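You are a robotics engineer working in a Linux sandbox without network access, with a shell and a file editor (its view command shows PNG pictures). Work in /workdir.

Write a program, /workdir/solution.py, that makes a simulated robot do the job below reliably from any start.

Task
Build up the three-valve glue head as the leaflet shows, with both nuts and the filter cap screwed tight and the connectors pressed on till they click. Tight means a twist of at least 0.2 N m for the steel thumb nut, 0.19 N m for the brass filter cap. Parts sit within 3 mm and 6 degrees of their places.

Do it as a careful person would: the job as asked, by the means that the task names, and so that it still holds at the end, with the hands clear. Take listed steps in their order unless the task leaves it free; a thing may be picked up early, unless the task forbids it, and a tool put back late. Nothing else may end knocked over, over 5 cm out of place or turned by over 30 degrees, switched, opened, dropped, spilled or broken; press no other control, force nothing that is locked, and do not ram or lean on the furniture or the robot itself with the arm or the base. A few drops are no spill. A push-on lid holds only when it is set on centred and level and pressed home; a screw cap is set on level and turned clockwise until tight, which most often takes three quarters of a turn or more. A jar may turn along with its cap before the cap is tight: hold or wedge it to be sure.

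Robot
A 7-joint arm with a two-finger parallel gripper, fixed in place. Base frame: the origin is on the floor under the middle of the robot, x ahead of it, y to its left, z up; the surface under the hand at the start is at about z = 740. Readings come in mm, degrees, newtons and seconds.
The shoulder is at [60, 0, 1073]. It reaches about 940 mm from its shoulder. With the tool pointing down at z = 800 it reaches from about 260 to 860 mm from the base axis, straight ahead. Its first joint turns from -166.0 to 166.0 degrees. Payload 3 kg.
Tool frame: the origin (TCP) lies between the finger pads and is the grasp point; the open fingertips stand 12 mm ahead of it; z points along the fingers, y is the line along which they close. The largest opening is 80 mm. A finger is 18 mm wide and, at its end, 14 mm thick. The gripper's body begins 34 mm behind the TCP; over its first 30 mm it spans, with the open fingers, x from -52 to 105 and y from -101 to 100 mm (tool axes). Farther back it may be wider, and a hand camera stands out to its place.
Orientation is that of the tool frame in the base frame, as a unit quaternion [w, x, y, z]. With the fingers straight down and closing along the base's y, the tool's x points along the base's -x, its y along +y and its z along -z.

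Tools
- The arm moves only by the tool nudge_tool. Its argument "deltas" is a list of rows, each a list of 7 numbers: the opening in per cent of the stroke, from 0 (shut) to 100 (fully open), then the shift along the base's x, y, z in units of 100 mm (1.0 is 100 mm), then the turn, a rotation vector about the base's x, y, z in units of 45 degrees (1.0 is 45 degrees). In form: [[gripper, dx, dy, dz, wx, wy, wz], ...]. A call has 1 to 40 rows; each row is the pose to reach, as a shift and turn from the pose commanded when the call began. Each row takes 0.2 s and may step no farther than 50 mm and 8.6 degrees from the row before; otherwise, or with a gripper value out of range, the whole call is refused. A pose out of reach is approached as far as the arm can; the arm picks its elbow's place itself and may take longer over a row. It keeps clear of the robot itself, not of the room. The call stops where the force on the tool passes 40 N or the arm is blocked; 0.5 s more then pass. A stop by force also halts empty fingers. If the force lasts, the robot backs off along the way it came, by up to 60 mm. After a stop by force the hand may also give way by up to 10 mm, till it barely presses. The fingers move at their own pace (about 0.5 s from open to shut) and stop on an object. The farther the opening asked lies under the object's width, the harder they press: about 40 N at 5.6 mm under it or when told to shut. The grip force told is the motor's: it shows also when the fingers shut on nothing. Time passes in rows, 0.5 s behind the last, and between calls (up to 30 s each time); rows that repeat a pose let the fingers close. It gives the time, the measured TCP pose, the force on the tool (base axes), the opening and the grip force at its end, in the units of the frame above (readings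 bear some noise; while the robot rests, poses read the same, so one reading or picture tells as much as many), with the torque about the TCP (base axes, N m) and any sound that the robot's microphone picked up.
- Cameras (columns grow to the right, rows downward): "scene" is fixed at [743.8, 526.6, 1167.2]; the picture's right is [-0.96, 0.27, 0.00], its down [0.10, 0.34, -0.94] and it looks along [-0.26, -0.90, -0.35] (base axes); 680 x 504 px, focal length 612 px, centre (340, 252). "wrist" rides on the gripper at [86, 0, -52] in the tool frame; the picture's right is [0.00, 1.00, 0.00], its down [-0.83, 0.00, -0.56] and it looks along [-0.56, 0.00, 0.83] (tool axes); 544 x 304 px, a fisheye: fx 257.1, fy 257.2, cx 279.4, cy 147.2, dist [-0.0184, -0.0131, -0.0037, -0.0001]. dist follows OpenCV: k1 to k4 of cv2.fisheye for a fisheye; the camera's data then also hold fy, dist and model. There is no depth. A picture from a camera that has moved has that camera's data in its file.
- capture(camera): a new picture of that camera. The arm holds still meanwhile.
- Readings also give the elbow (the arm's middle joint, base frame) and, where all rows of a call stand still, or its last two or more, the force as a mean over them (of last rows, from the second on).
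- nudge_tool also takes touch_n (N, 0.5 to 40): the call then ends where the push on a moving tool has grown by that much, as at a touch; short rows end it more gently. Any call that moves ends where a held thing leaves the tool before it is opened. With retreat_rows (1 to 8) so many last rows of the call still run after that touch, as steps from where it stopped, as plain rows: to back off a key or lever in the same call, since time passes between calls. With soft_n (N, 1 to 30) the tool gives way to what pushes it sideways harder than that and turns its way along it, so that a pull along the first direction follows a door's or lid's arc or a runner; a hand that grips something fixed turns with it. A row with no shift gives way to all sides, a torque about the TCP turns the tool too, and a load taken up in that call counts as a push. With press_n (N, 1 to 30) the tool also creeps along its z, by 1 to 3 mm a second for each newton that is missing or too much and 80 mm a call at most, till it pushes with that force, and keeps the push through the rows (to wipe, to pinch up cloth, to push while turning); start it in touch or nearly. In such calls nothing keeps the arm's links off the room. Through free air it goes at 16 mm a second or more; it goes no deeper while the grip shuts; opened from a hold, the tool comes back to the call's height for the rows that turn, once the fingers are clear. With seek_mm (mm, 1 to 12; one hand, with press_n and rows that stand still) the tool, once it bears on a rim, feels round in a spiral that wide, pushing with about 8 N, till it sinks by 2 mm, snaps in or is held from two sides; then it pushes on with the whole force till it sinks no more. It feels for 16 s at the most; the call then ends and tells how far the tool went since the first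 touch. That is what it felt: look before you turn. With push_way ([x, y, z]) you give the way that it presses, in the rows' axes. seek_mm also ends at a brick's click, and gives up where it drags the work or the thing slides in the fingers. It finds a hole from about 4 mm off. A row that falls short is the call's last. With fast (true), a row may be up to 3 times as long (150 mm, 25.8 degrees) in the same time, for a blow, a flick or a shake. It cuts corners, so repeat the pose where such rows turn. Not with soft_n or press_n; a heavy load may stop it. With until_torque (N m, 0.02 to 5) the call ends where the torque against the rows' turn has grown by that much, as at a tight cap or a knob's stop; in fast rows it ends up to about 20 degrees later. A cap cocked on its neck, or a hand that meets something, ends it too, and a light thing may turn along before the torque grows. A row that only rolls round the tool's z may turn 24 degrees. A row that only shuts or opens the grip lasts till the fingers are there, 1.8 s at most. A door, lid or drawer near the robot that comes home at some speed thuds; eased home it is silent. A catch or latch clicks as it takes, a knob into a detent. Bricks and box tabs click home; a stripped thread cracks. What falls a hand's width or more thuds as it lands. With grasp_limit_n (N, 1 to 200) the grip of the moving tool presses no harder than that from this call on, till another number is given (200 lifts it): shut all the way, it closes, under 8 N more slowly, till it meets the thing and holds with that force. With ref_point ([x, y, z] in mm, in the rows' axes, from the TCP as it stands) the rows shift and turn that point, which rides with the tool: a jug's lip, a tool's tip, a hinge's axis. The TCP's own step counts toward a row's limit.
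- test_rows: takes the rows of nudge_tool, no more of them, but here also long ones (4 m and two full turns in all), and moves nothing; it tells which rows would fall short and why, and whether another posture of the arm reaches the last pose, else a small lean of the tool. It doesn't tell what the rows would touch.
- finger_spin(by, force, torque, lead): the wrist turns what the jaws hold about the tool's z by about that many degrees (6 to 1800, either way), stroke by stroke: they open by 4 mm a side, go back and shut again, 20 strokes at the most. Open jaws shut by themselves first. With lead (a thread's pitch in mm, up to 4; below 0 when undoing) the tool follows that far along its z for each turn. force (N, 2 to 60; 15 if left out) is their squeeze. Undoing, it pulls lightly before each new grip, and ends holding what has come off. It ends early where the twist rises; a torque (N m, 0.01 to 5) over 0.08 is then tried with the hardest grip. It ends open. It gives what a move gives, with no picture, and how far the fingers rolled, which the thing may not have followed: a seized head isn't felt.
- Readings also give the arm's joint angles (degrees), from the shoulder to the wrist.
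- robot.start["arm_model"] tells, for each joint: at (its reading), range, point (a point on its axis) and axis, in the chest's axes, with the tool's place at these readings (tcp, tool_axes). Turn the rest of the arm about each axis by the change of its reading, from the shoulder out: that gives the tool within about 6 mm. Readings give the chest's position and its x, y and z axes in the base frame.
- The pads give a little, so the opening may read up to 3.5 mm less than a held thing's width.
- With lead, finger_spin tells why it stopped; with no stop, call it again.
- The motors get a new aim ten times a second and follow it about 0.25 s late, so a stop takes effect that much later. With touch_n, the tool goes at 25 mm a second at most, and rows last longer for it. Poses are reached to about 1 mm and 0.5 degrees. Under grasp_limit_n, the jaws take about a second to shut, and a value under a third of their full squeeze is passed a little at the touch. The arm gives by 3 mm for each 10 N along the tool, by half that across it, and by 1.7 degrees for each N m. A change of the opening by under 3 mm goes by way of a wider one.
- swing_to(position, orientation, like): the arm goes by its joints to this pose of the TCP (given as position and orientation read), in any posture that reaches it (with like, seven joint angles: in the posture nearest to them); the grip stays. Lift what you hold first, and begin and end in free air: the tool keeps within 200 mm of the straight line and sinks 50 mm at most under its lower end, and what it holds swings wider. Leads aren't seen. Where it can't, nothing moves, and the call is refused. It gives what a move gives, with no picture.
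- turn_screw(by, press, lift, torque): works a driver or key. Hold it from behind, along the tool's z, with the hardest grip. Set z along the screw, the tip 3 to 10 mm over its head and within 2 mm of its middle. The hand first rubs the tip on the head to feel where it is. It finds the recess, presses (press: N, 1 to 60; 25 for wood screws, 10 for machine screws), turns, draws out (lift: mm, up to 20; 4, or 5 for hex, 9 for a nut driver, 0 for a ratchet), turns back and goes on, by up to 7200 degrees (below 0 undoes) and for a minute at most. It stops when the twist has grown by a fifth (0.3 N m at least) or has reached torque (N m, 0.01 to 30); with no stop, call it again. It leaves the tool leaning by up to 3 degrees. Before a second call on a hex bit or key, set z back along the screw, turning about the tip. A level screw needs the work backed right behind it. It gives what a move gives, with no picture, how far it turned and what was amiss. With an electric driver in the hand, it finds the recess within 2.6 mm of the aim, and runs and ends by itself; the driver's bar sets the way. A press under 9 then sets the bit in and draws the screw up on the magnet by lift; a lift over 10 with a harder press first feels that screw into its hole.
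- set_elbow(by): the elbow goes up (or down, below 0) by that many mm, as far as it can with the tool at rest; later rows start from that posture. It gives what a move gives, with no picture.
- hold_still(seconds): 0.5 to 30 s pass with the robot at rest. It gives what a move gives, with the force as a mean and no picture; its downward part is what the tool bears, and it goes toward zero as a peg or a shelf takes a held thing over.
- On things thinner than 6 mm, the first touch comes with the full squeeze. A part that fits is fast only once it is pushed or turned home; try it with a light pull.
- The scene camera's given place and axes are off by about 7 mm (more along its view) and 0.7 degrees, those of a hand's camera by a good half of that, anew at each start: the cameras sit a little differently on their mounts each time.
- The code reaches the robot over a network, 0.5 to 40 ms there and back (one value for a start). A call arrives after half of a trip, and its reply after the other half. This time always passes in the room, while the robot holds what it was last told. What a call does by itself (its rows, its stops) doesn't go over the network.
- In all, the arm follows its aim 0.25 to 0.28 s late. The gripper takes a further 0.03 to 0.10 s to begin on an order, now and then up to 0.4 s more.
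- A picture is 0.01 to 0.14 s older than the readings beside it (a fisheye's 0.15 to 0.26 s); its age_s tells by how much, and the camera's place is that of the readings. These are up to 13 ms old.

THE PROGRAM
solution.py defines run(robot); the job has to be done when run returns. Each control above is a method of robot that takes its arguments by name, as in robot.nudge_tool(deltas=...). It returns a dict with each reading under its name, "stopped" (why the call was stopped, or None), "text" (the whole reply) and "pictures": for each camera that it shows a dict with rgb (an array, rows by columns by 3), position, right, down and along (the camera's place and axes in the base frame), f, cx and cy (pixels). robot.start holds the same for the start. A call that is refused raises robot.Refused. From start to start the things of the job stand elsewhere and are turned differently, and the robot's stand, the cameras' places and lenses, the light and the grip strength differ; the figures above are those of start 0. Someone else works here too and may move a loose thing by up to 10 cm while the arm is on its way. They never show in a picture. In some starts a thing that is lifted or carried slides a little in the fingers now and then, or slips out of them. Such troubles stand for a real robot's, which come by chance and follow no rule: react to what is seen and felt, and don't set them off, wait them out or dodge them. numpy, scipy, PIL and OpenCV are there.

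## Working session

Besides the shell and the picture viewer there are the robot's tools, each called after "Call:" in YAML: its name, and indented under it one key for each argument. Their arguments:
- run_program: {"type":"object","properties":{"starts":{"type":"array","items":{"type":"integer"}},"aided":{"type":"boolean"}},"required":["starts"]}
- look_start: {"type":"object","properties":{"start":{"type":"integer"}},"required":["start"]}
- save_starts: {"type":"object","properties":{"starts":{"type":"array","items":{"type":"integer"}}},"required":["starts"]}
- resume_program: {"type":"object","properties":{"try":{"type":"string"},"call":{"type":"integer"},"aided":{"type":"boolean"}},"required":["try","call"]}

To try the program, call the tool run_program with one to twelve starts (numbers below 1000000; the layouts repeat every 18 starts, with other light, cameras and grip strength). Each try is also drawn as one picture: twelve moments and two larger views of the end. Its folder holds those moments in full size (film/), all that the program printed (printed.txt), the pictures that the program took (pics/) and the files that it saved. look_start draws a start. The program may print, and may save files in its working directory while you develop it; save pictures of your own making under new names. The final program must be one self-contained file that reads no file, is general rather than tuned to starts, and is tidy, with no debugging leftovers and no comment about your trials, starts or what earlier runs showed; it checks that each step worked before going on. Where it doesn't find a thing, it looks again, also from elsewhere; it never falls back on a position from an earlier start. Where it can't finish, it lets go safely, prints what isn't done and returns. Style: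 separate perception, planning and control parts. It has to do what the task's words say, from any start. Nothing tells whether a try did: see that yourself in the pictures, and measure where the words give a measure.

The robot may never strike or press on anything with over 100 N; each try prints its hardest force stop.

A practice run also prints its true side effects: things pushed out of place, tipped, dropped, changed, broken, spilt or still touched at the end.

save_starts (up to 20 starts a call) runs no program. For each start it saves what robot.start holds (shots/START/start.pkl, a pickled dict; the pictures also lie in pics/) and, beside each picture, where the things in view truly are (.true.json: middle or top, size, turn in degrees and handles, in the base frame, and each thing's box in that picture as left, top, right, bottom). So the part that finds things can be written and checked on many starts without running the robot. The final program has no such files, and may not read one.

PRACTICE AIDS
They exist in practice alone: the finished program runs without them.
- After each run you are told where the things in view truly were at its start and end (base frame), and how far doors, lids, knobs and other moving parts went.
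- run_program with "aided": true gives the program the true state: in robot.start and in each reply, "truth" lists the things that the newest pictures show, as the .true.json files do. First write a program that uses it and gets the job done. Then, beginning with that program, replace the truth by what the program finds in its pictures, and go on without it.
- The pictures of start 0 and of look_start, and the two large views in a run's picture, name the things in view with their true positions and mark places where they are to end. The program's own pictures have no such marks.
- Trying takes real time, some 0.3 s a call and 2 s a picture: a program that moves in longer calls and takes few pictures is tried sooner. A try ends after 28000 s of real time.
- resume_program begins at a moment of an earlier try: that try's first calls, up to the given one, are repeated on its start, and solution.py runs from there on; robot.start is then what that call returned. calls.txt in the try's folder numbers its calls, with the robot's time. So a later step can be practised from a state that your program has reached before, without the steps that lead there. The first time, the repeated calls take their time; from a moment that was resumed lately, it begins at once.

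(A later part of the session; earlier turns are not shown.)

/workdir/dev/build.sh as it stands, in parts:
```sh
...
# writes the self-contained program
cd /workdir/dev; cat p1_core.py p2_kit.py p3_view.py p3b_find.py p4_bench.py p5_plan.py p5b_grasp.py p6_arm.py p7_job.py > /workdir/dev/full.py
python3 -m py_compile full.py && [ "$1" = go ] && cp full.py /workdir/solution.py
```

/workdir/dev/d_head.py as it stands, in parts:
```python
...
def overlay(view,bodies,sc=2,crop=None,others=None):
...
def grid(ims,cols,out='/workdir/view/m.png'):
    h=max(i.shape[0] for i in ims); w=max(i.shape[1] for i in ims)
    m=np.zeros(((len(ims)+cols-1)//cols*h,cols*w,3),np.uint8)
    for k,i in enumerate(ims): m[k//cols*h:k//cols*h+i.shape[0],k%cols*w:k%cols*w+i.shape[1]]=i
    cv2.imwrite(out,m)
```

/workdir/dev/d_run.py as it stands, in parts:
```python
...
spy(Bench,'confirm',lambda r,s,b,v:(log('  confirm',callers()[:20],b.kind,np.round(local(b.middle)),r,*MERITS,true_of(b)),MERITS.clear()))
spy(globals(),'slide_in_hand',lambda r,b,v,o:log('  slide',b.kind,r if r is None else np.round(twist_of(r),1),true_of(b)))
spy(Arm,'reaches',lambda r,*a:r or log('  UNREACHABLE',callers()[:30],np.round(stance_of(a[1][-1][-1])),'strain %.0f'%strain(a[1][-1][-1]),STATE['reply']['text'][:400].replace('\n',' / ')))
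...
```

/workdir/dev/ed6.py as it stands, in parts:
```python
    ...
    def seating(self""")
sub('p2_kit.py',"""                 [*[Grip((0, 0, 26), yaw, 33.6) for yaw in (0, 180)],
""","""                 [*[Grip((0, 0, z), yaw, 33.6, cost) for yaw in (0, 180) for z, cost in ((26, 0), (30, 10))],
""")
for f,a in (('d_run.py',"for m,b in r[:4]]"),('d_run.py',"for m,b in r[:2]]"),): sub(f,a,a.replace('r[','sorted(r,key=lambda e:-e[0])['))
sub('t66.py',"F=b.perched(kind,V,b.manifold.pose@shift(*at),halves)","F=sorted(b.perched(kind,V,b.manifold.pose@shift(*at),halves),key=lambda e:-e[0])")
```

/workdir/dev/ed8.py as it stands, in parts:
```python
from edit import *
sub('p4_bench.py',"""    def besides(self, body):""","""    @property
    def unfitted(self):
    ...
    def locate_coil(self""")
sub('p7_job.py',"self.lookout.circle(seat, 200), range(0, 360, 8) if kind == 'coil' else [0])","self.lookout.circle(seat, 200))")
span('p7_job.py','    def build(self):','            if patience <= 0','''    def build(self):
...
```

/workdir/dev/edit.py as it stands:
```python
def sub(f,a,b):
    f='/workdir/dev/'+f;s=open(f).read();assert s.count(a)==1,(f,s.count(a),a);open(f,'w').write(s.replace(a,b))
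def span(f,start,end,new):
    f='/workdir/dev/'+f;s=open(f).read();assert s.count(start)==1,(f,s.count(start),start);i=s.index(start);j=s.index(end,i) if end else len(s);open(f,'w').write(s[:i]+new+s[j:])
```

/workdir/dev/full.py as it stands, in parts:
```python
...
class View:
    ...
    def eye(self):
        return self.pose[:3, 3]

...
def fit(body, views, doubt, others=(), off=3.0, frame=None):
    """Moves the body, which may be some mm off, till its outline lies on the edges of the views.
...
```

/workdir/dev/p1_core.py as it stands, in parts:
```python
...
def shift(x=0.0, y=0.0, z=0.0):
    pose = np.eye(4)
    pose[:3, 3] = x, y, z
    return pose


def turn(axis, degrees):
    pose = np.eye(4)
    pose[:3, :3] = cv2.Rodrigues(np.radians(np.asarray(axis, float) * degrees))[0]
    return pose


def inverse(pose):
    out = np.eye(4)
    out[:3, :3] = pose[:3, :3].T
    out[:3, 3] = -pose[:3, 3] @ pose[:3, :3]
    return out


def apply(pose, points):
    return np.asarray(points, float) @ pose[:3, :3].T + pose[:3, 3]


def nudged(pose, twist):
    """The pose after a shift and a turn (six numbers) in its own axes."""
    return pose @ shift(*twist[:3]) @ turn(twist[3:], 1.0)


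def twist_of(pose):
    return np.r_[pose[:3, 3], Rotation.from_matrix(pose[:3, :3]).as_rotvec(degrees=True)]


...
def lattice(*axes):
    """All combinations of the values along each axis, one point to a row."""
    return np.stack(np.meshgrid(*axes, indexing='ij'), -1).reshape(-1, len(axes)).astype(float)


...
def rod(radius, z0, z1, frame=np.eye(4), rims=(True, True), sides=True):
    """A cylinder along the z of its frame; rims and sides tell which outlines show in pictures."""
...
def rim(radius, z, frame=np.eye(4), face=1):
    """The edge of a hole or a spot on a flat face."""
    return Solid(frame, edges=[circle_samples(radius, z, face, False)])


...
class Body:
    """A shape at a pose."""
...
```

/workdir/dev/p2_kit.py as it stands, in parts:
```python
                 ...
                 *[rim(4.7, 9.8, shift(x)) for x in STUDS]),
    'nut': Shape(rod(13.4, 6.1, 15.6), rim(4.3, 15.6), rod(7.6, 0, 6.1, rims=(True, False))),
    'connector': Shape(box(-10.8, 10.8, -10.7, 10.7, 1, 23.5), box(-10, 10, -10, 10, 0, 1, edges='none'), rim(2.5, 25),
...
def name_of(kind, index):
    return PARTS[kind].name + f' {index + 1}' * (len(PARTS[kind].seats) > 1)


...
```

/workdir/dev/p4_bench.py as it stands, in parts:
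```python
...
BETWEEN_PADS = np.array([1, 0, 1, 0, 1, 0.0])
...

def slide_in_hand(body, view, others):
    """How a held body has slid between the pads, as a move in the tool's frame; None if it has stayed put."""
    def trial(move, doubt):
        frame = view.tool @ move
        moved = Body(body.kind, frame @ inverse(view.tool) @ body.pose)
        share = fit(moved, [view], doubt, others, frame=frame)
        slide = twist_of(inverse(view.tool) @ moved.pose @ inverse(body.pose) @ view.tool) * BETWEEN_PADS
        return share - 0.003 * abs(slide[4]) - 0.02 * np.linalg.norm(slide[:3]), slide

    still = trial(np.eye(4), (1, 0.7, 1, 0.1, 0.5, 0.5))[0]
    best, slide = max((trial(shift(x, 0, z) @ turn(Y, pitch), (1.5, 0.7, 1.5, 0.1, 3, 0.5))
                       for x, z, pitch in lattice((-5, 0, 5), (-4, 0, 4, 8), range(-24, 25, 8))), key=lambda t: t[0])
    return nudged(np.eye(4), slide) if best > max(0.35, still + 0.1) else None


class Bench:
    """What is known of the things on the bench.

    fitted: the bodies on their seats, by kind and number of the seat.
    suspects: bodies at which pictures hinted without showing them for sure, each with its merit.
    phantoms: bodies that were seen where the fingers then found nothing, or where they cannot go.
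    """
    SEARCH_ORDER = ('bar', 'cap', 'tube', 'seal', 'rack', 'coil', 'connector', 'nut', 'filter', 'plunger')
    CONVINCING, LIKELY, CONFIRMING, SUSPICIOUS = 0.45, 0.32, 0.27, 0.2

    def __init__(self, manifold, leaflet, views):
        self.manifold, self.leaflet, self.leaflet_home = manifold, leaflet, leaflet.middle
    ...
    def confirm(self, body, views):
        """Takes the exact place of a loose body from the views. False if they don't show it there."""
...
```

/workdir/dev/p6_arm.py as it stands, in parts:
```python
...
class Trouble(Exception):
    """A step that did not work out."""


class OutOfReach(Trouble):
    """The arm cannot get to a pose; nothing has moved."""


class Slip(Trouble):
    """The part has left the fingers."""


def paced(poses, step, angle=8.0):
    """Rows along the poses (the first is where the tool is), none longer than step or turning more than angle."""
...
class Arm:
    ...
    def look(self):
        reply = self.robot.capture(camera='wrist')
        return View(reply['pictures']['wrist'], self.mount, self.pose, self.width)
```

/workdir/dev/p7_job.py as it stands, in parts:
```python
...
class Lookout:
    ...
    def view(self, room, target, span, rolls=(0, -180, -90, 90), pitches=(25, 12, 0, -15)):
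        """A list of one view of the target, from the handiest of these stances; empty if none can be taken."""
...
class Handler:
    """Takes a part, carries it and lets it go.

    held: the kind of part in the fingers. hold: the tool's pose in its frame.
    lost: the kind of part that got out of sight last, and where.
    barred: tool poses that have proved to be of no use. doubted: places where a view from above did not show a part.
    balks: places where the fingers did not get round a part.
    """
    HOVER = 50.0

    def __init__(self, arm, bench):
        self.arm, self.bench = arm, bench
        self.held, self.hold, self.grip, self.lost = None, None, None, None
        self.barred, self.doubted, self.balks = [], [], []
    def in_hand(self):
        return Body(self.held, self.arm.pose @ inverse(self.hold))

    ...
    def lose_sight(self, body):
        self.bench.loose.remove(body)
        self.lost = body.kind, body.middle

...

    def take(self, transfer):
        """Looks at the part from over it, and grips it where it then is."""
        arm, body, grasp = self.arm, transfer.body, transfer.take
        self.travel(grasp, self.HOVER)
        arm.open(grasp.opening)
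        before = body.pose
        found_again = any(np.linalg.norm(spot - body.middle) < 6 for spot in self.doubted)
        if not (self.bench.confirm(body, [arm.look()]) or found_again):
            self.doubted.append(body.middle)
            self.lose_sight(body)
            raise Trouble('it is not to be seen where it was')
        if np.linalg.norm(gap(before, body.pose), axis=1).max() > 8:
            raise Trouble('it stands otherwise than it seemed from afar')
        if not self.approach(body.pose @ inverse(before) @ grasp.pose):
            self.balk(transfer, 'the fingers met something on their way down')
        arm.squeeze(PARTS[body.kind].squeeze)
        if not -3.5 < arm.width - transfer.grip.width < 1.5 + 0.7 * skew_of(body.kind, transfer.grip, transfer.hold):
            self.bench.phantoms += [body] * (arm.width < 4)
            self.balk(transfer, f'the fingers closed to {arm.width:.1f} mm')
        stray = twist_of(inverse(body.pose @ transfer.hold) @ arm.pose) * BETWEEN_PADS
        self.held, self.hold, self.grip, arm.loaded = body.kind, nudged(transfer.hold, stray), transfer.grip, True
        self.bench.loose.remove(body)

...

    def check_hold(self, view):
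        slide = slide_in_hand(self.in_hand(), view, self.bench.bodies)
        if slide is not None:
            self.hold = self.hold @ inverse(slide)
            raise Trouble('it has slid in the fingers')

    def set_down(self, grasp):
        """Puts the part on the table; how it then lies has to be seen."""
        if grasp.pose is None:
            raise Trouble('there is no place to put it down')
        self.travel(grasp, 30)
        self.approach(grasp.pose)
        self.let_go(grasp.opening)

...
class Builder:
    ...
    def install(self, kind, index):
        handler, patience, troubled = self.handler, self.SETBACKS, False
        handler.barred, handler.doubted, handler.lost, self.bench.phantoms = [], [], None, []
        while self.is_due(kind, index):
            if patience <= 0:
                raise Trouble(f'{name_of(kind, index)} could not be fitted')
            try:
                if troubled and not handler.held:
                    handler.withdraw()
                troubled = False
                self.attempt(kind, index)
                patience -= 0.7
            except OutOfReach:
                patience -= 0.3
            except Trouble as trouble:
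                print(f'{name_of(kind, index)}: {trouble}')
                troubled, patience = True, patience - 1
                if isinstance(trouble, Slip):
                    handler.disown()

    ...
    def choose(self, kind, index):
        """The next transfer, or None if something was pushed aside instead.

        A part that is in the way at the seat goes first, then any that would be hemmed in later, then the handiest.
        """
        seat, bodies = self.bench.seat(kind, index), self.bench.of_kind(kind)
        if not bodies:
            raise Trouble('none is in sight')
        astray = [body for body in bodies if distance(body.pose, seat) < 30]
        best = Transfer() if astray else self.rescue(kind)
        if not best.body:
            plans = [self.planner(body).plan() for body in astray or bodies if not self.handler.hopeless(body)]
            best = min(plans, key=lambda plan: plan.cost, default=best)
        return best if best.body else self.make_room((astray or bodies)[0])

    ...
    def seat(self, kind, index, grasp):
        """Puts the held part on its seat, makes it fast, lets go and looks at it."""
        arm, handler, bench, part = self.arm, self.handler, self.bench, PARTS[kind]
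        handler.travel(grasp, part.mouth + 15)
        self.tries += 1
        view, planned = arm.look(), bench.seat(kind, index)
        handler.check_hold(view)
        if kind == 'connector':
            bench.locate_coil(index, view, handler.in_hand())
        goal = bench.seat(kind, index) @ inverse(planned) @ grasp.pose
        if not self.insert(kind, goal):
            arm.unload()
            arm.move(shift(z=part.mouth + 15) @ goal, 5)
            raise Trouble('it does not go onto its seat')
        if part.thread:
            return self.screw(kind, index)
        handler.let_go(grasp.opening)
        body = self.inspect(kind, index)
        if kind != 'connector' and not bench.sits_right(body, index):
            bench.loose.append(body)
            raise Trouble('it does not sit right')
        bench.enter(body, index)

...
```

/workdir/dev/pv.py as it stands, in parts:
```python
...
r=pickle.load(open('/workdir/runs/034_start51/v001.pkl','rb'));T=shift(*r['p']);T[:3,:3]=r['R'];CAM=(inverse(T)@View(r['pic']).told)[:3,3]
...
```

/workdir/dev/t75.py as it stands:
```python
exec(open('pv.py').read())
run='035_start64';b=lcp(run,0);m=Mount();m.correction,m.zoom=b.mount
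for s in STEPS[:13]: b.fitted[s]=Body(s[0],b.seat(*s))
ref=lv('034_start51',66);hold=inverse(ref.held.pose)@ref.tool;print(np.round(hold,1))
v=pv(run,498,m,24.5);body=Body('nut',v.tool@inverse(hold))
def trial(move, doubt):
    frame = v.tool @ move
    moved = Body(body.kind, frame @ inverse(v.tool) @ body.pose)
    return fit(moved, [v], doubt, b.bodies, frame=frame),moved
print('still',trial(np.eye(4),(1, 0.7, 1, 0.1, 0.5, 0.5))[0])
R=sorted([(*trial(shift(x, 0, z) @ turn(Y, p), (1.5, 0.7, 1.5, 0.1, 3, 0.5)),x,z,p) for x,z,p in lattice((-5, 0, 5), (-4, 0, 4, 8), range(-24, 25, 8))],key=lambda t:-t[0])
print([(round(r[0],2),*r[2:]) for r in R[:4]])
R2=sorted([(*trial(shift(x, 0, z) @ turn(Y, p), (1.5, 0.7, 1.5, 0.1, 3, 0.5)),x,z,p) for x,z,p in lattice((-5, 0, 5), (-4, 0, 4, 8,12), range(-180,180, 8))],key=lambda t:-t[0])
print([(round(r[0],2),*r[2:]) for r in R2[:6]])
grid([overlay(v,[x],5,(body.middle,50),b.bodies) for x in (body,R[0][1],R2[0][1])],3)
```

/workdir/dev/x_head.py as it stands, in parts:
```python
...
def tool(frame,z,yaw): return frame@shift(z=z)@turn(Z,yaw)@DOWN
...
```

View /workdir/view/m.png

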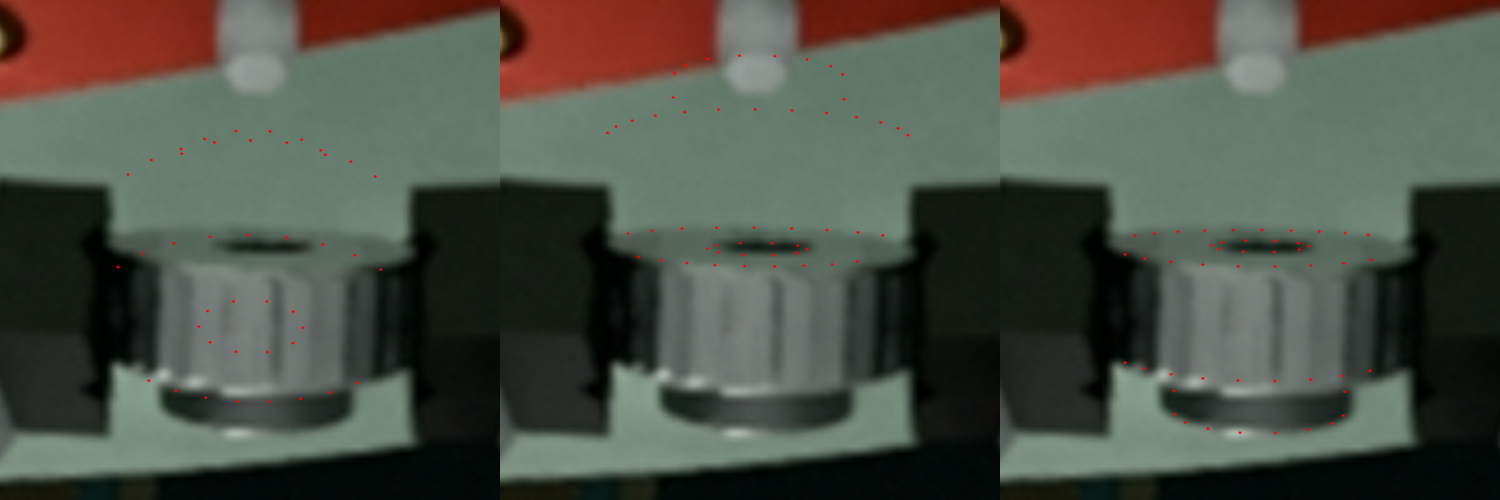

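```bash
cd /workdir/dev; cat p5b_grasp.py
```

```text
def fanned(kind):
    """The turns about its z that leave a part the same."""
    return [turn(Z, yaw) for yaw in range(0, 360, PERIODS.get(kind, 5))]


@functools.lru_cache(None)
def holds_of(kind):
    """Each way to hold a kind of part, as the tool's pose in its frame and the grip; from above first."""
    holds = []
    for lean, grip in itertools.product(sorted(range(-180, 180, 5), key=abs), PARTS[kind].grips):
        hold = grip.frame @ turn(Y, lean) @ DOWN @ shift(z=-BITE)
        if SHAPES[kind].clearance(apply(hold, hand_points(round(grip.width + SNUG)))).min() > LEEWAY:
            holds.append((hold, grip))
    return holds


def slant(pose):
    """The cost of a tool pose that leans, or whose fingers do not close along a level line."""
    lean, skew = angle_between(pose[:3, 2], -Z), abs(angle_between(pose[:3, 1], Z) - 90)
    return 0.6 * lean + 3 * skew if lean < 56 and skew < 16 else np.inf


def nearest_rest(kind, pose):
    """The rest into which a part settles from the pose, as its tilt, and how far it has to tip for that."""
    def tip(spin):
        return angle_between(spin[2, :3], pose[2, :3]) if kind in PERIODS else abs(tilt_of(spin) - tilt_of(pose))

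    spin = min([np.eye(4)] * (kind != 'plunger') + PARTS[kind].lies, key=tip)
    return tilt_of(spin), tip(spin)


class Grasp:
    """A pose of the tool at a part, with the opening of the fingers there and its cost."""

    def __init__(self, pose=None, opening=0, cost=np.inf):
        self.pose, self.opening, self.cost = pose, opening, cost


class Transfer:
    """One carry of a body: its grip, the tool's pose in its frame, and the grasps where it is taken and left."""

    def __init__(self, body=None, grip=None, hold=None, take=Grasp(), leave=Grasp()):
        self.body, self.grip, self.hold, self.take, self.leave = body, grip, hold, take, leave
        self.cost = take.cost + leave.cost


class Shove:
    """The shut fingertips bear on a point of a body and slide it along the table by the move."""
    OPENING = 2

    def __init__(self, body, contact, move):
        self.body, self.contact, self.move, self.start = body, contact, move, Grasp()

    def course(self, share=1.0):
        """The poses through which the body slides and turns over so much of the move."""
        shape, step, contact, poses = self.body.shape, share * self.move / 8, self.contact, [self.body.pose]
        for _ in range(8):
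            lever = (contact - apply(poses[-1], shape.middle)) * (1, 1, 0)
            spin = np.degrees(np.cross(lever, step)[2] / (lever @ lever + (0.55 * shape.radius) ** 2))
            poses.append(shift(*contact + step) @ turn(Z, spin) @ shift(*-contact) @ poses[-1])
            contact = contact + step
        return poses


def top_spots(body, inset):
    """The middle of the body's top, and spots all round it a little inside its edge."""
    top = body.points[body.points[:, 2] > body.points[:, 2].max() - 2]
    middle = np.r_[(top.min(0) + top.max(0))[:2] / 2, top[:, 2].max()]
    rays = (top[np.unique((top @ spokes(8).T).argmax(0))] - middle) * (1, 1, 0)
    lengths = np.linalg.norm(rays, axis=1)
    return [middle, *(middle + ray * max(0.6, 1 - inset / length) for ray, length in zip(rays, lengths) if length > 6)]


def skew_of(kind, grip, hold):
    """By how much the pads are out of square with the part's sides."""
    closing = hold[:3, 1]
    square = grip.frame[:3, 1] if kind in PERIODS else closing * (1, 1, 0)
    return 90 - abs(90 - angle_between(square, closing))


def fingertips(pose, width):
    """The height of the lowest corner of either finger's end, taken so far apart."""
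    corners = apply(pose, lattice((-9, 9), (-1, 1), [12]) * (1, width / 2, 1))
    return corners[:, 2].reshape(2, 2).min(0)


class Planner:
    """Plans how a loose body gets to its seat. barred: tool poses that have proved to be out of reach."""
    DETOUR = 200.0

    def __init__(self, bench, body, seat, barred):
        self.bench, self.body, self.seat, self.barred = bench, body, seat, barred
        self.kind, self.part = body.kind, PARTS[body.kind]
        self.room = bench.room(without=body)
        yaws = (0, 10, -10, 20, -20) if self.kind in PERIODS else (0,)
        self.skews = [lattice(yaws, cants) for cants in ((0,), (5, -5, 10, -10, 15, -15))]

    def plan(self):
        """A transfer straight to the seat, or else one that leaves the part lying better."""
        best = self.direct()
        return best if best.body else self.aside()

    def aside(self):
        """A transfer to a clearing, gripped squarely if may be."""
        best = self.by_way_of_table(self.skews[0])
        return best if best.body else self.by_way_of_table(self.skews[1])

    def allows(self, pose):
        return not any(distance(pose, bar) < 30 and np.linalg.norm(gap(pose, bar)[1]) < 9 for bar in self.barred)

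    def choose(self, options, width, plays, roll=-45.0, pull=0.03):
        """The best grasp among poses with their costs. plays: how much wider than the part the fingers may open."""
        best = Grasp()
        options = [(cost + slant(pose), pose) for cost, pose in options]
        options = [(cost + strain(pose) + pull * abs(Posture(pose).last_joint - roll), pose)
                   for cost, pose in options if cost < np.inf]
        for cost, pose in sorted(options, key=lambda option: option[0]):
            if cost >= best.cost:
                break
            if self.allows(pose):
                for rank, play in enumerate(plays):
                    opening = round(width + play)
                    total = cost + 8 * rank + self.room.cramp(pose, hand_points(opening))
                    if total < best.cost and self.room.safe_height(pose, hand_points(opening)) < CEILING:
                        best = Grasp(pose, opening, total)
        return best

    def taking(self, hold, grip, skews=((0, 0),)):
        """The best grasp with the hold where the part is, and the hold that it gives with the fingertips off the ground.

        skews: by how much the hand may come askew to the part, turned about the upright and canted to one finger's side.
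        """
        best, floor = Grasp(), self.body.points[:, 2].min() + 1.8
        poses = [pose for pose in (self.body.pose @ spin @ hold for spin in fanned(self.kind)) if pose[2, 2] < -0.5]
        for yaw, cant in skews:
            plays = (SNUG + 0.7 * abs(yaw) + 0.3 * abs(cant),) if yaw or cant else (2 * SNUG, SNUG)
            options = []
            for pose in poses if 4 * abs(yaw) + 3 * abs(cant) < best.cost else ():
                pivot = shift(*apply(pose, BITE * Z))
                pose = pivot @ turn(Z, yaw) @ turn(np.cross(pose[:3, 1], Z), cant) @ inverse(pivot) @ pose
                lift = max(0.0, floor - fingertips(pose, grip.width + plays[0] + 2 * FINGER).min())
                bites = fingertips(pose, grip.width).max() + lift < pivot[2, 3] - 1.5
                if bites and not (yaw and self.grazes(pose, grip.width + plays[0])):
                    options.append((grip.cost + 2 * lift + 4 * abs(yaw), shift(z=lift) @ pose))
            best = min(best, self.choose(options, grip.width, plays), key=lambda grasp: grasp.cost)
        return best, None if best.pose is None else inverse(self.body.pose) @ best.pose

    def grazes(self, pose, opening):
        points = apply(inverse(self.body.pose) @ pose, hand_points(round(opening)))
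        return self.body.shape.clearance(points[np.linalg.norm(points, axis=1) < 90]).min() < LEEWAY / 2

    def seating(self, hold, grip, roll):
        """The best grasp with which the part, so held, is put on its seat."""
        pressed = self.part.thread or self.kind == 'connector'
        if skew_of(self.kind, grip, hold) > 4 or pressed and angle_between(hold[:3, 2], -Z) > 2.5:
            return Grasp()
        options = [(0.0, self.seat @ spin @ hold) for spin in fanned(self.kind)]
        return self.choose(options, grip.width, (SNUG, SNUG - 3), *((-160.0, 0.15) if self.part.thread else (roll,)))

    def direct(self):
        best = Transfer()
        for hold, grip in holds_of(self.kind):
            if slant(hold) + grip.cost < best.cost:
                take, held = self.taking(hold, grip)
                if take.cost + slant(hold) < best.cost:
                    leave = self.seating(held, grip, stance_of(take.pose)[5])
                    best = min(best, Transfer(self.body, grip, held, take, leave), key=lambda t: t.cost)
        return best

    def lowerings(self, hold, grip):
        """Tool poses over the origin from which the part, so held, settles on a level, with their costs."""
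        found = []
        for lean in range(-55, 56, 5):
            tool = turn(Y, lean) @ DOWN
            tilt, tip = nearest_rest(self.kind, tool @ inverse(hold))
            height = -apply(tool @ inverse(hold), self.body.shape.corners)[:, 2].min()
            fall = max(0.0, 1.5 - height - apply(tool, hand_points(round(grip.width)))[:, 2].min())
            if fall < 9:
                cost = self.DETOUR + 150 * round(tilt / 90) + 3 * (tip + fall) + 200 * (tip > 21)
                found.append((cost, shift(z=height + fall) @ tool))
        return sorted(found, key=lambda option: option[0] + slant(option[1]))

    def laying(self, hold, grip):
        """The best grasp with which the part, so held, is set down where there is room, as upright as may be."""
        best = Grasp()
        for cost, tool in self.lowerings(hold, grip):
            if cost + slant(tool) < best.cost:
                poses = [(rank, shift(*spot) @ turn(Z, yaw) @ tool)
                         for rank, spot in enumerate(self.clearings) for yaw in range(0, 360, 15)]
                options = [(cost + 4 * rank + self.prospect(pose @ inverse(hold)), pose) for rank, pose in poses]
                leave = self.choose(options, grip.width, (2 * SNUG + skew_of(self.kind, grip, hold) / 3,))
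                best = min(best, leave, key=lambda grasp: grasp.cost)
        return best

    def proven_laying(self, hold, grip):
        """The best laying from which the part can then go straight to its seat; the best of all if there is none."""
        chooser = copy.copy(self)
        chooser.barred = list(self.barred)
        first = leave = chooser.laying(hold, grip)
        while leave.pose is not None and len(chooser.barred) < len(self.barred) + 16:
            if self.supposing(pose=leave.pose @ inverse(hold)).direct().body:
                return leave
            chooser.barred.append(leave.pose)
            leave = chooser.laying(hold, grip)
        return first

    def by_way_of_table(self, skews):
        options, best = [], Transfer()
        for hold, grip in holds_of(self.kind):
            take, held = self.taking(hold, grip, skews)
            for cost, tool in self.lowerings(held, grip)[:1] if take.cost < np.inf else ():
                options.append((take.cost + cost + slant(tool), grip, held, take))
        for least, grip, held, take in sorted(options, key=lambda option: option[0]):
            if least < best.cost:
                best = min(best, Transfer(self.body, grip, held, take, self.laying(held, grip)), key=lambda t: t.cost)
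        return best

    def within_grasp(self, limit=np.inf):
        return any(self.taking(hold, grip, skews)[0].cost < limit for skews in self.skews for hold, grip in holds_of(self.kind))

    def supposing(self, bodies=None, pose=None):
        """A planner for the part among other bodies, or at another pose."""
        other = copy.copy(self)
        other.body = self.body if pose is None else Body(self.kind, pose)
        other.room = self.room if bodies is None else Room(self.room.frame, self.bench.ground, bodies)
        return other

    def hindrance(self):
        """The nearest loose part without which this one could be gripped, or None."""
        others = self.bench.besides(self.body)
        movable = [body for body in others if body in self.bench.loose and body.kind not in ('rack', 'plunger')]
        for body in sorted(movable, key=lambda body: distance(body.pose, self.body.pose)):
            rest = [other for other in others if other is not body]
            if distance(body.pose, self.body.pose) < 260 and self.supposing(rest).within_grasp():
                return body
        return None

    def easing(self):
        """A short push on the leaflet's near corner, back and inward, after which the part could be gripped; or None."""
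        leaflet = self.bench.leaflet
        side = np.sign(apply(inverse(leaflet.pose), self.body.middle)[0])
        spot = apply(leaflet.pose, (side * (LEAFLET_HALF_WIDTH - 20), -14, 5))
        shove = Shove(leaflet, spot, leaflet.pose[:3, :3] @ (-23 * side, 40, 0))
        moved = Body('leaflet', shove.course(0.85)[-1])
        rest = [body for body in self.bench.besides(self.body) if body is not leaflet]
        if np.linalg.norm(moved.middle - self.bench.leaflet_home) < 42 and self.supposing([*rest, moved]).within_grasp():
            return shove if self.aim(shove, self.touches(spot), self.bench.room(without=leaflet)) else None
        return None

    def shoving(self, inset=12.0):
        """A drag on the part's top that takes it to where it can be gripped, or else to where there is more room.

        Also tells which of the two it is. A bar that stands on its edge is tipped over by it.
        """
        body, spots, fallback = self.body, top_spots(self.body, inset), None
        moves = [turn(Z, yaw_of(self.room.frame) + heading)[:3, 0] * length
                 for length, heading in lattice((20, 40, 80), range(0, 360, 30))]
        if body.kind == 'bar' and tilt_of(body.pose) > 70:
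            moves = [side * 35 * unit(body.pose[:3, 2] * (1, 1, 0)) for side in (1, -1)]
        starts = [self.touches(spot + 1.5 * Z) for spot in spots]
        options = [(Shove(body, spot, move), poses) for spot, poses in zip(spots, starts) for move in moves if poses]
        goals = [body.middle] + [apply(shove.course()[-1], body.shape.middle) for shove, _ in options]
        gains = self.room.ease(self.bench.top, np.array(goals))[1]
        gains = gains[1:] - gains[0] - [0.2 * np.linalg.norm(shove.move) + 0.5 * poses[0].cost for shove, poses in options]
        for k in np.argsort(-gains):
            shove, poses = options[k]
            rubs = [np.count_nonzero(self.room.grown(1)[self.room.cloud(pose @ inverse(body.pose), body.points)[0]] > 1)
                    for pose in shove.course()]
            if max(rubs) <= rubs[0] and not rubs[-1] and self.aim(shove, poses, self.room):
                there = self.supposing(pose=shove.course()[-1])
                if any(there.taking(hold, grip)[0].cost < 150 for hold, grip in holds_of(self.kind)):
                    return shove, True
                fallback = fallback or shove
        return fallback, False

    def touches(self, spot):
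        """The best poses in which the lowest edge of the shut fingertips is at the spot."""
        found, points = [], hand_points(Shove.OPENING)
        for lean, yaw in lattice(range(-54, 55, 3), range(0, 360, 10)):
            tool = turn(Z, yaw_of(self.room.frame) + yaw) @ turn(Y, lean) @ DOWN
            pose = shift(*spot - apply(tool, (-9 * np.sign(lean), 0, 12))) @ tool
            cost = slant(pose) + self.whole_room.cramp(pose, points)
            if cost < np.inf and self.allows(pose):
                found.append(Grasp(pose, Shove.OPENING, cost + strain(pose)))
        return sorted((start for start in found if start.cost < np.inf), key=lambda start: start.cost)[:30]

    @staticmethod
    def aim(shove, starts, room):
        """Gives the shove that start from which the hand has the most room on its way. False if there is none."""
        for start in starts:
            if start.cost < shove.start.cost:
                way = [shift(*share * shove.move) @ start.pose for share in np.linspace(0.1, 1, 7)]
                cost = start.cost + strain(way[-1]) + max(room.cramp(pose, hand_points(start.opening)) for pose in way)
                shove.start = min(shove.start, Grasp(start.pose, start.opening, cost), key=lambda grasp: grasp.cost)
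        return shove.start.cost < np.inf

    def whole_room(self):
        return self.bench.room()

    def clearings(self):
        return self.room.clearings(self.bench.top, self.body.place)

    def upright_holds(self):
        return [(hold, grip) for hold, grip in holds_of(self.kind)
                if slant(hold) < 1 and self.seating(hold, grip, -45.0).cost < np.inf]

    def prospect(self, pose):
        """How awkward it will be to take the part again from the pose."""
        if tilt_of(pose) > 45:
            tipping = shift(*pose[:3, 3]) @ turn(Z, bearing(pose[:3, 2])) @ turn(Y, 45) @ DOWN
            return min(100.0, strain(tipping))
        if self.kind not in PERIODS:
            return 0.0
        return min([100.0] + [grip.cost + strain(pose @ spin @ hold)
                              for hold, grip in self.upright_holds for spin in fanned(self.kind)])


def free_sweep(room, pose, points):
    """The longest span of rolls through which the upright hand turns at the pose without touching anything."""
    rolls = np.arange(-170.0, 81.0, 5.0)
    stance = stance_of(pose)[:5]
    labels, count = ndimage.label([room.cramp(pose_of(np.r_[stance, roll]), points) <= Room.MARGINS[4] for roll in rolls])
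    if not count:
        return 0.0, 0.0
    span = rolls[labels == 1 + np.bincount(labels)[1:].argmax()]
    return span[0], span[-1]
```

```bash
cd /workdir/dev; mkdir -p bak/c10; cp p*.py d_run.py bak/c10/; cat > ed9.py <<'E'
from edit import *
span('p4_bench.py','def slide_in_hand(','class Bench:','''def slide_in_hand(body, view, others):
    """How a held body has slid between the pads, as a twist in the tool's frame; None if it is not to be made out.

    Where nothing near its supposed pose fits, it is sought at every turn about the line along which the fingers close.
    """
    def trial(move, doubt=(1.5, 0.7, 1.5, 0.1, 3, 0.5)):
        frame = view.tool @ move
        moved = Body(body.kind, frame @ inverse(view.tool) @ body.pose)
        share = fit(moved, [view], doubt, others, frame=frame)
        return share, twist_of(inverse(view.tool) @ moved.pose @ inverse(body.pose) @ view.tool) * BETWEEN_PADS

    still = trial(np.eye(4), (1, 0.7, 1, 0.1, 0.5, 0.5))[0]
    near = [trial(shift(x, 0, z) @ turn(Y, pitch)) for x, z, pitch in lattice((-5, 0, 5), (-4, 0, 4, 8), range(-24, 25, 8))]
    merits = [share - 0.003 * abs(slide[4]) - 0.02 * np.linalg.norm(slide[:3]) for share, slide in near]
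    if max(merits) > max(0.35, still + 0.1):
        return near[np.argmax(merits)][1]
    if still > 0.38:
        return np.zeros(6)
    middle = shift(*apply(inverse(view.tool), body.middle))
    far = [trial(shift(x, 0, z) @ middle @ turn(Y, pitch) @ inverse(middle))
           for x, z, pitch in lattice((-5, 0, 5), (-5, 0, 5), range(0, 360, 8))]
    share, slide = max(near + far, key=lambda entry: entry[0])
    return slide if share > 0.48 else None


''')
sub('p7_job.py','''        found_again = any(np.linalg.norm(spot - body.middle) < 6 for spot in self.doubted)
        if not (self.bench.confirm(body, [arm.look()]) or found_again):
            self.doubted.append(body.middle)
            self.lose_sight(body)''','''        if not self.bench.confirm(body, [arm.look()]) and self.doubt(body):
            self.lose_sight(body)''')
sub('p7_job.py','''    def take(self, transfer):''','''    def doubt(self, body):
        """Notes that a view does not show the body. False the second time at one place, when the view is to blame."""
        self.doubted.append(body.middle)
        return all(np.linalg.norm(spot - body.middle) > 6 for spot in self.doubted[:-1])

    def take(self, transfer):''')
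span('p7_job.py','    def check_hold(self, view):','    def set_down(','''    def check_hold(self, view):
        """Whether the part is to be made out in the fingers. If it has slid there, the hold is set right."""
        slide = slide_in_hand(self.in_hand(), view, self.bench.bodies)
        if slide is not None and slide.any():
            self.hold = self.hold @ inverse(nudged(np.eye(4), slide))
            raise Trouble('it has slid in the fingers')
        return slide is not None or not self.doubt(self.in_hand())

''')
sub('p7_job.py','''        handler.check_hold(view)
''','''        if not handler.check_hold(view):
            self.tries = self.TRIES_PER_GRIP
            raise Trouble('it is not to be made out in the fingers')
''')
sub('p7_job.py','doubted: places where a view from above did not show a part.','doubted: places where a view did not show a part.')
sub('p2_kit.py',"rim(4.3, 15.6), rod(7.6, 0, 6.1, rims=(True, False)))","rim(4.3, 15.6), rod(7.6, 0, 6.1, rims=(True, False)), rim(4.3, 0, face=-1))")
sub('p6_arm.py','''    """A step that did not work out."""
''','''    """A step that did not work out. WEIGHT: how much it counts toward giving up."""
    WEIGHT = 1.0
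''')
sub('p6_arm.py','''    """The arm cannot get to a pose; nothing has moved."""
''','''    """The arm cannot get to a pose; nothing has moved."""
    WEIGHT = 0.3


class Missing(Trouble):
    """A search all over the bench did not find the part."""
    WEIGHT = 4.0
''')
sub('p7_job.py',"raise Trouble('none is in sight')","raise Missing('none is in sight')")
sub('p7_job.py','''            except OutOfReach:
                patience -= 0.3
            except Trouble as trouble:
                print(f'{name_of(kind, index)}: {trouble}')
                troubled, patience = True, patience - 1
''','''            except Trouble as trouble:
                print(f'{name_of(kind, index)}: {trouble}')
                troubled, patience = not isinstance(trouble, OutOfReach), patience - trouble.WEIGHT
''')
sub('d_run.py',"r if r is None else np.round(twist_of(r),1)","'UNKNOWN' if r is None else np.round(r,1) if r.any() else None")
E
python3 ed9.py; cat edit.py; python3 t74.py | grep -v merit; cat >> t75.py <<'E'
t=time.time();print(slide_in_hand(body,v,b.bodies),time.time()-t)
s=slide_in_hand(body,v,b.bodies);grid([overlay(v,[Body('nut',v.tool@nudged(np.eye(4),s)@inverse(hold))],5,(body.middle,50),b.bodies)],1)
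E
python3 t75.py | tail -1; grep -n "def twist_of" -A12 p1_core.py; grep -n "def nudged" -A6 p1_core.py
```

```text
def sub(f,a,b):
    f='/workdir/dev/'+f;s=open(f).read();assert s.count(a)==1,(f,s.count(a),a);open(f,'w').write(s.replace(a,b))
def span(f,start,end,new):
    f='/workdir/dev/'+f;s=open(f).read();assert s.count(start)==1,(f,s.count(start),start);i=s.index(start);j=s.index(end,i) if end else len(s);open(f,'w').write(s[:i]+new+s[j:])
[array([355., 165.,   8.])]
after review [array([356., 166.,   8.])]
[('0.43', array([336., 170.,  11.]), 50), ('0.34', array([334., 171.,   8.]), 0), ('0.20', array([334., 169.,   8.]), 180)]
[array([356., 166.,   8.])]
after review [array([356., 166.,   8.])]
[('0.21', array([332., 171.,   8.]), 180)]
[array([356., 166.,   8.])]
[('0.25', array([335., 171.,  10.]), 45), ('0.25', array([335., 171.,  10.]), 45), ('0.24', array([335., 171.,  10.]), 45), ('0.24', array([335., 171.,  10.]), 45), ('0.20', array([335., 171.,  10.]), 38), ('0.19', array([331., 172.,  14.]), 135)]
[   1.38    0.     10.83    0.   -136.77    0.  ] 5.194685697555542
56:def twist_of(pose):
57-    return np.r_[pose[:3, 3], Rotation.from_matrix(pose[:3, :3]).as_rotvec(degrees=True)]
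58-
59-
60-def gap(a, b):
61-    """Shift and rotation vector, in base axes, that lead from pose a to pose b."""
62-    spin = Rotation.from_matrix(b[:3, :3] @ a[:3, :3].T).as_rotvec(degrees=True)
63-    return b[:3, 3] - a[:3, 3], spin
64-
65-
66-def between(a, b, share):
67-    move, spin = gap(a, b)
68-    pose = turn(spin, share) @ a
51:def nudged(pose, twist):
52-    """The pose after a shift and a turn (six numbers) in its own axes."""
53-    return pose @ shift(*twist[:3]) @ turn(twist[3:], 1.0)
54-
55-
56-def twist_of(pose):
57-    return np.r_[pose[:3, 3], Rotation.from_matrix(pose[:3, :3]).as_rotvec(degrees=True)]
```

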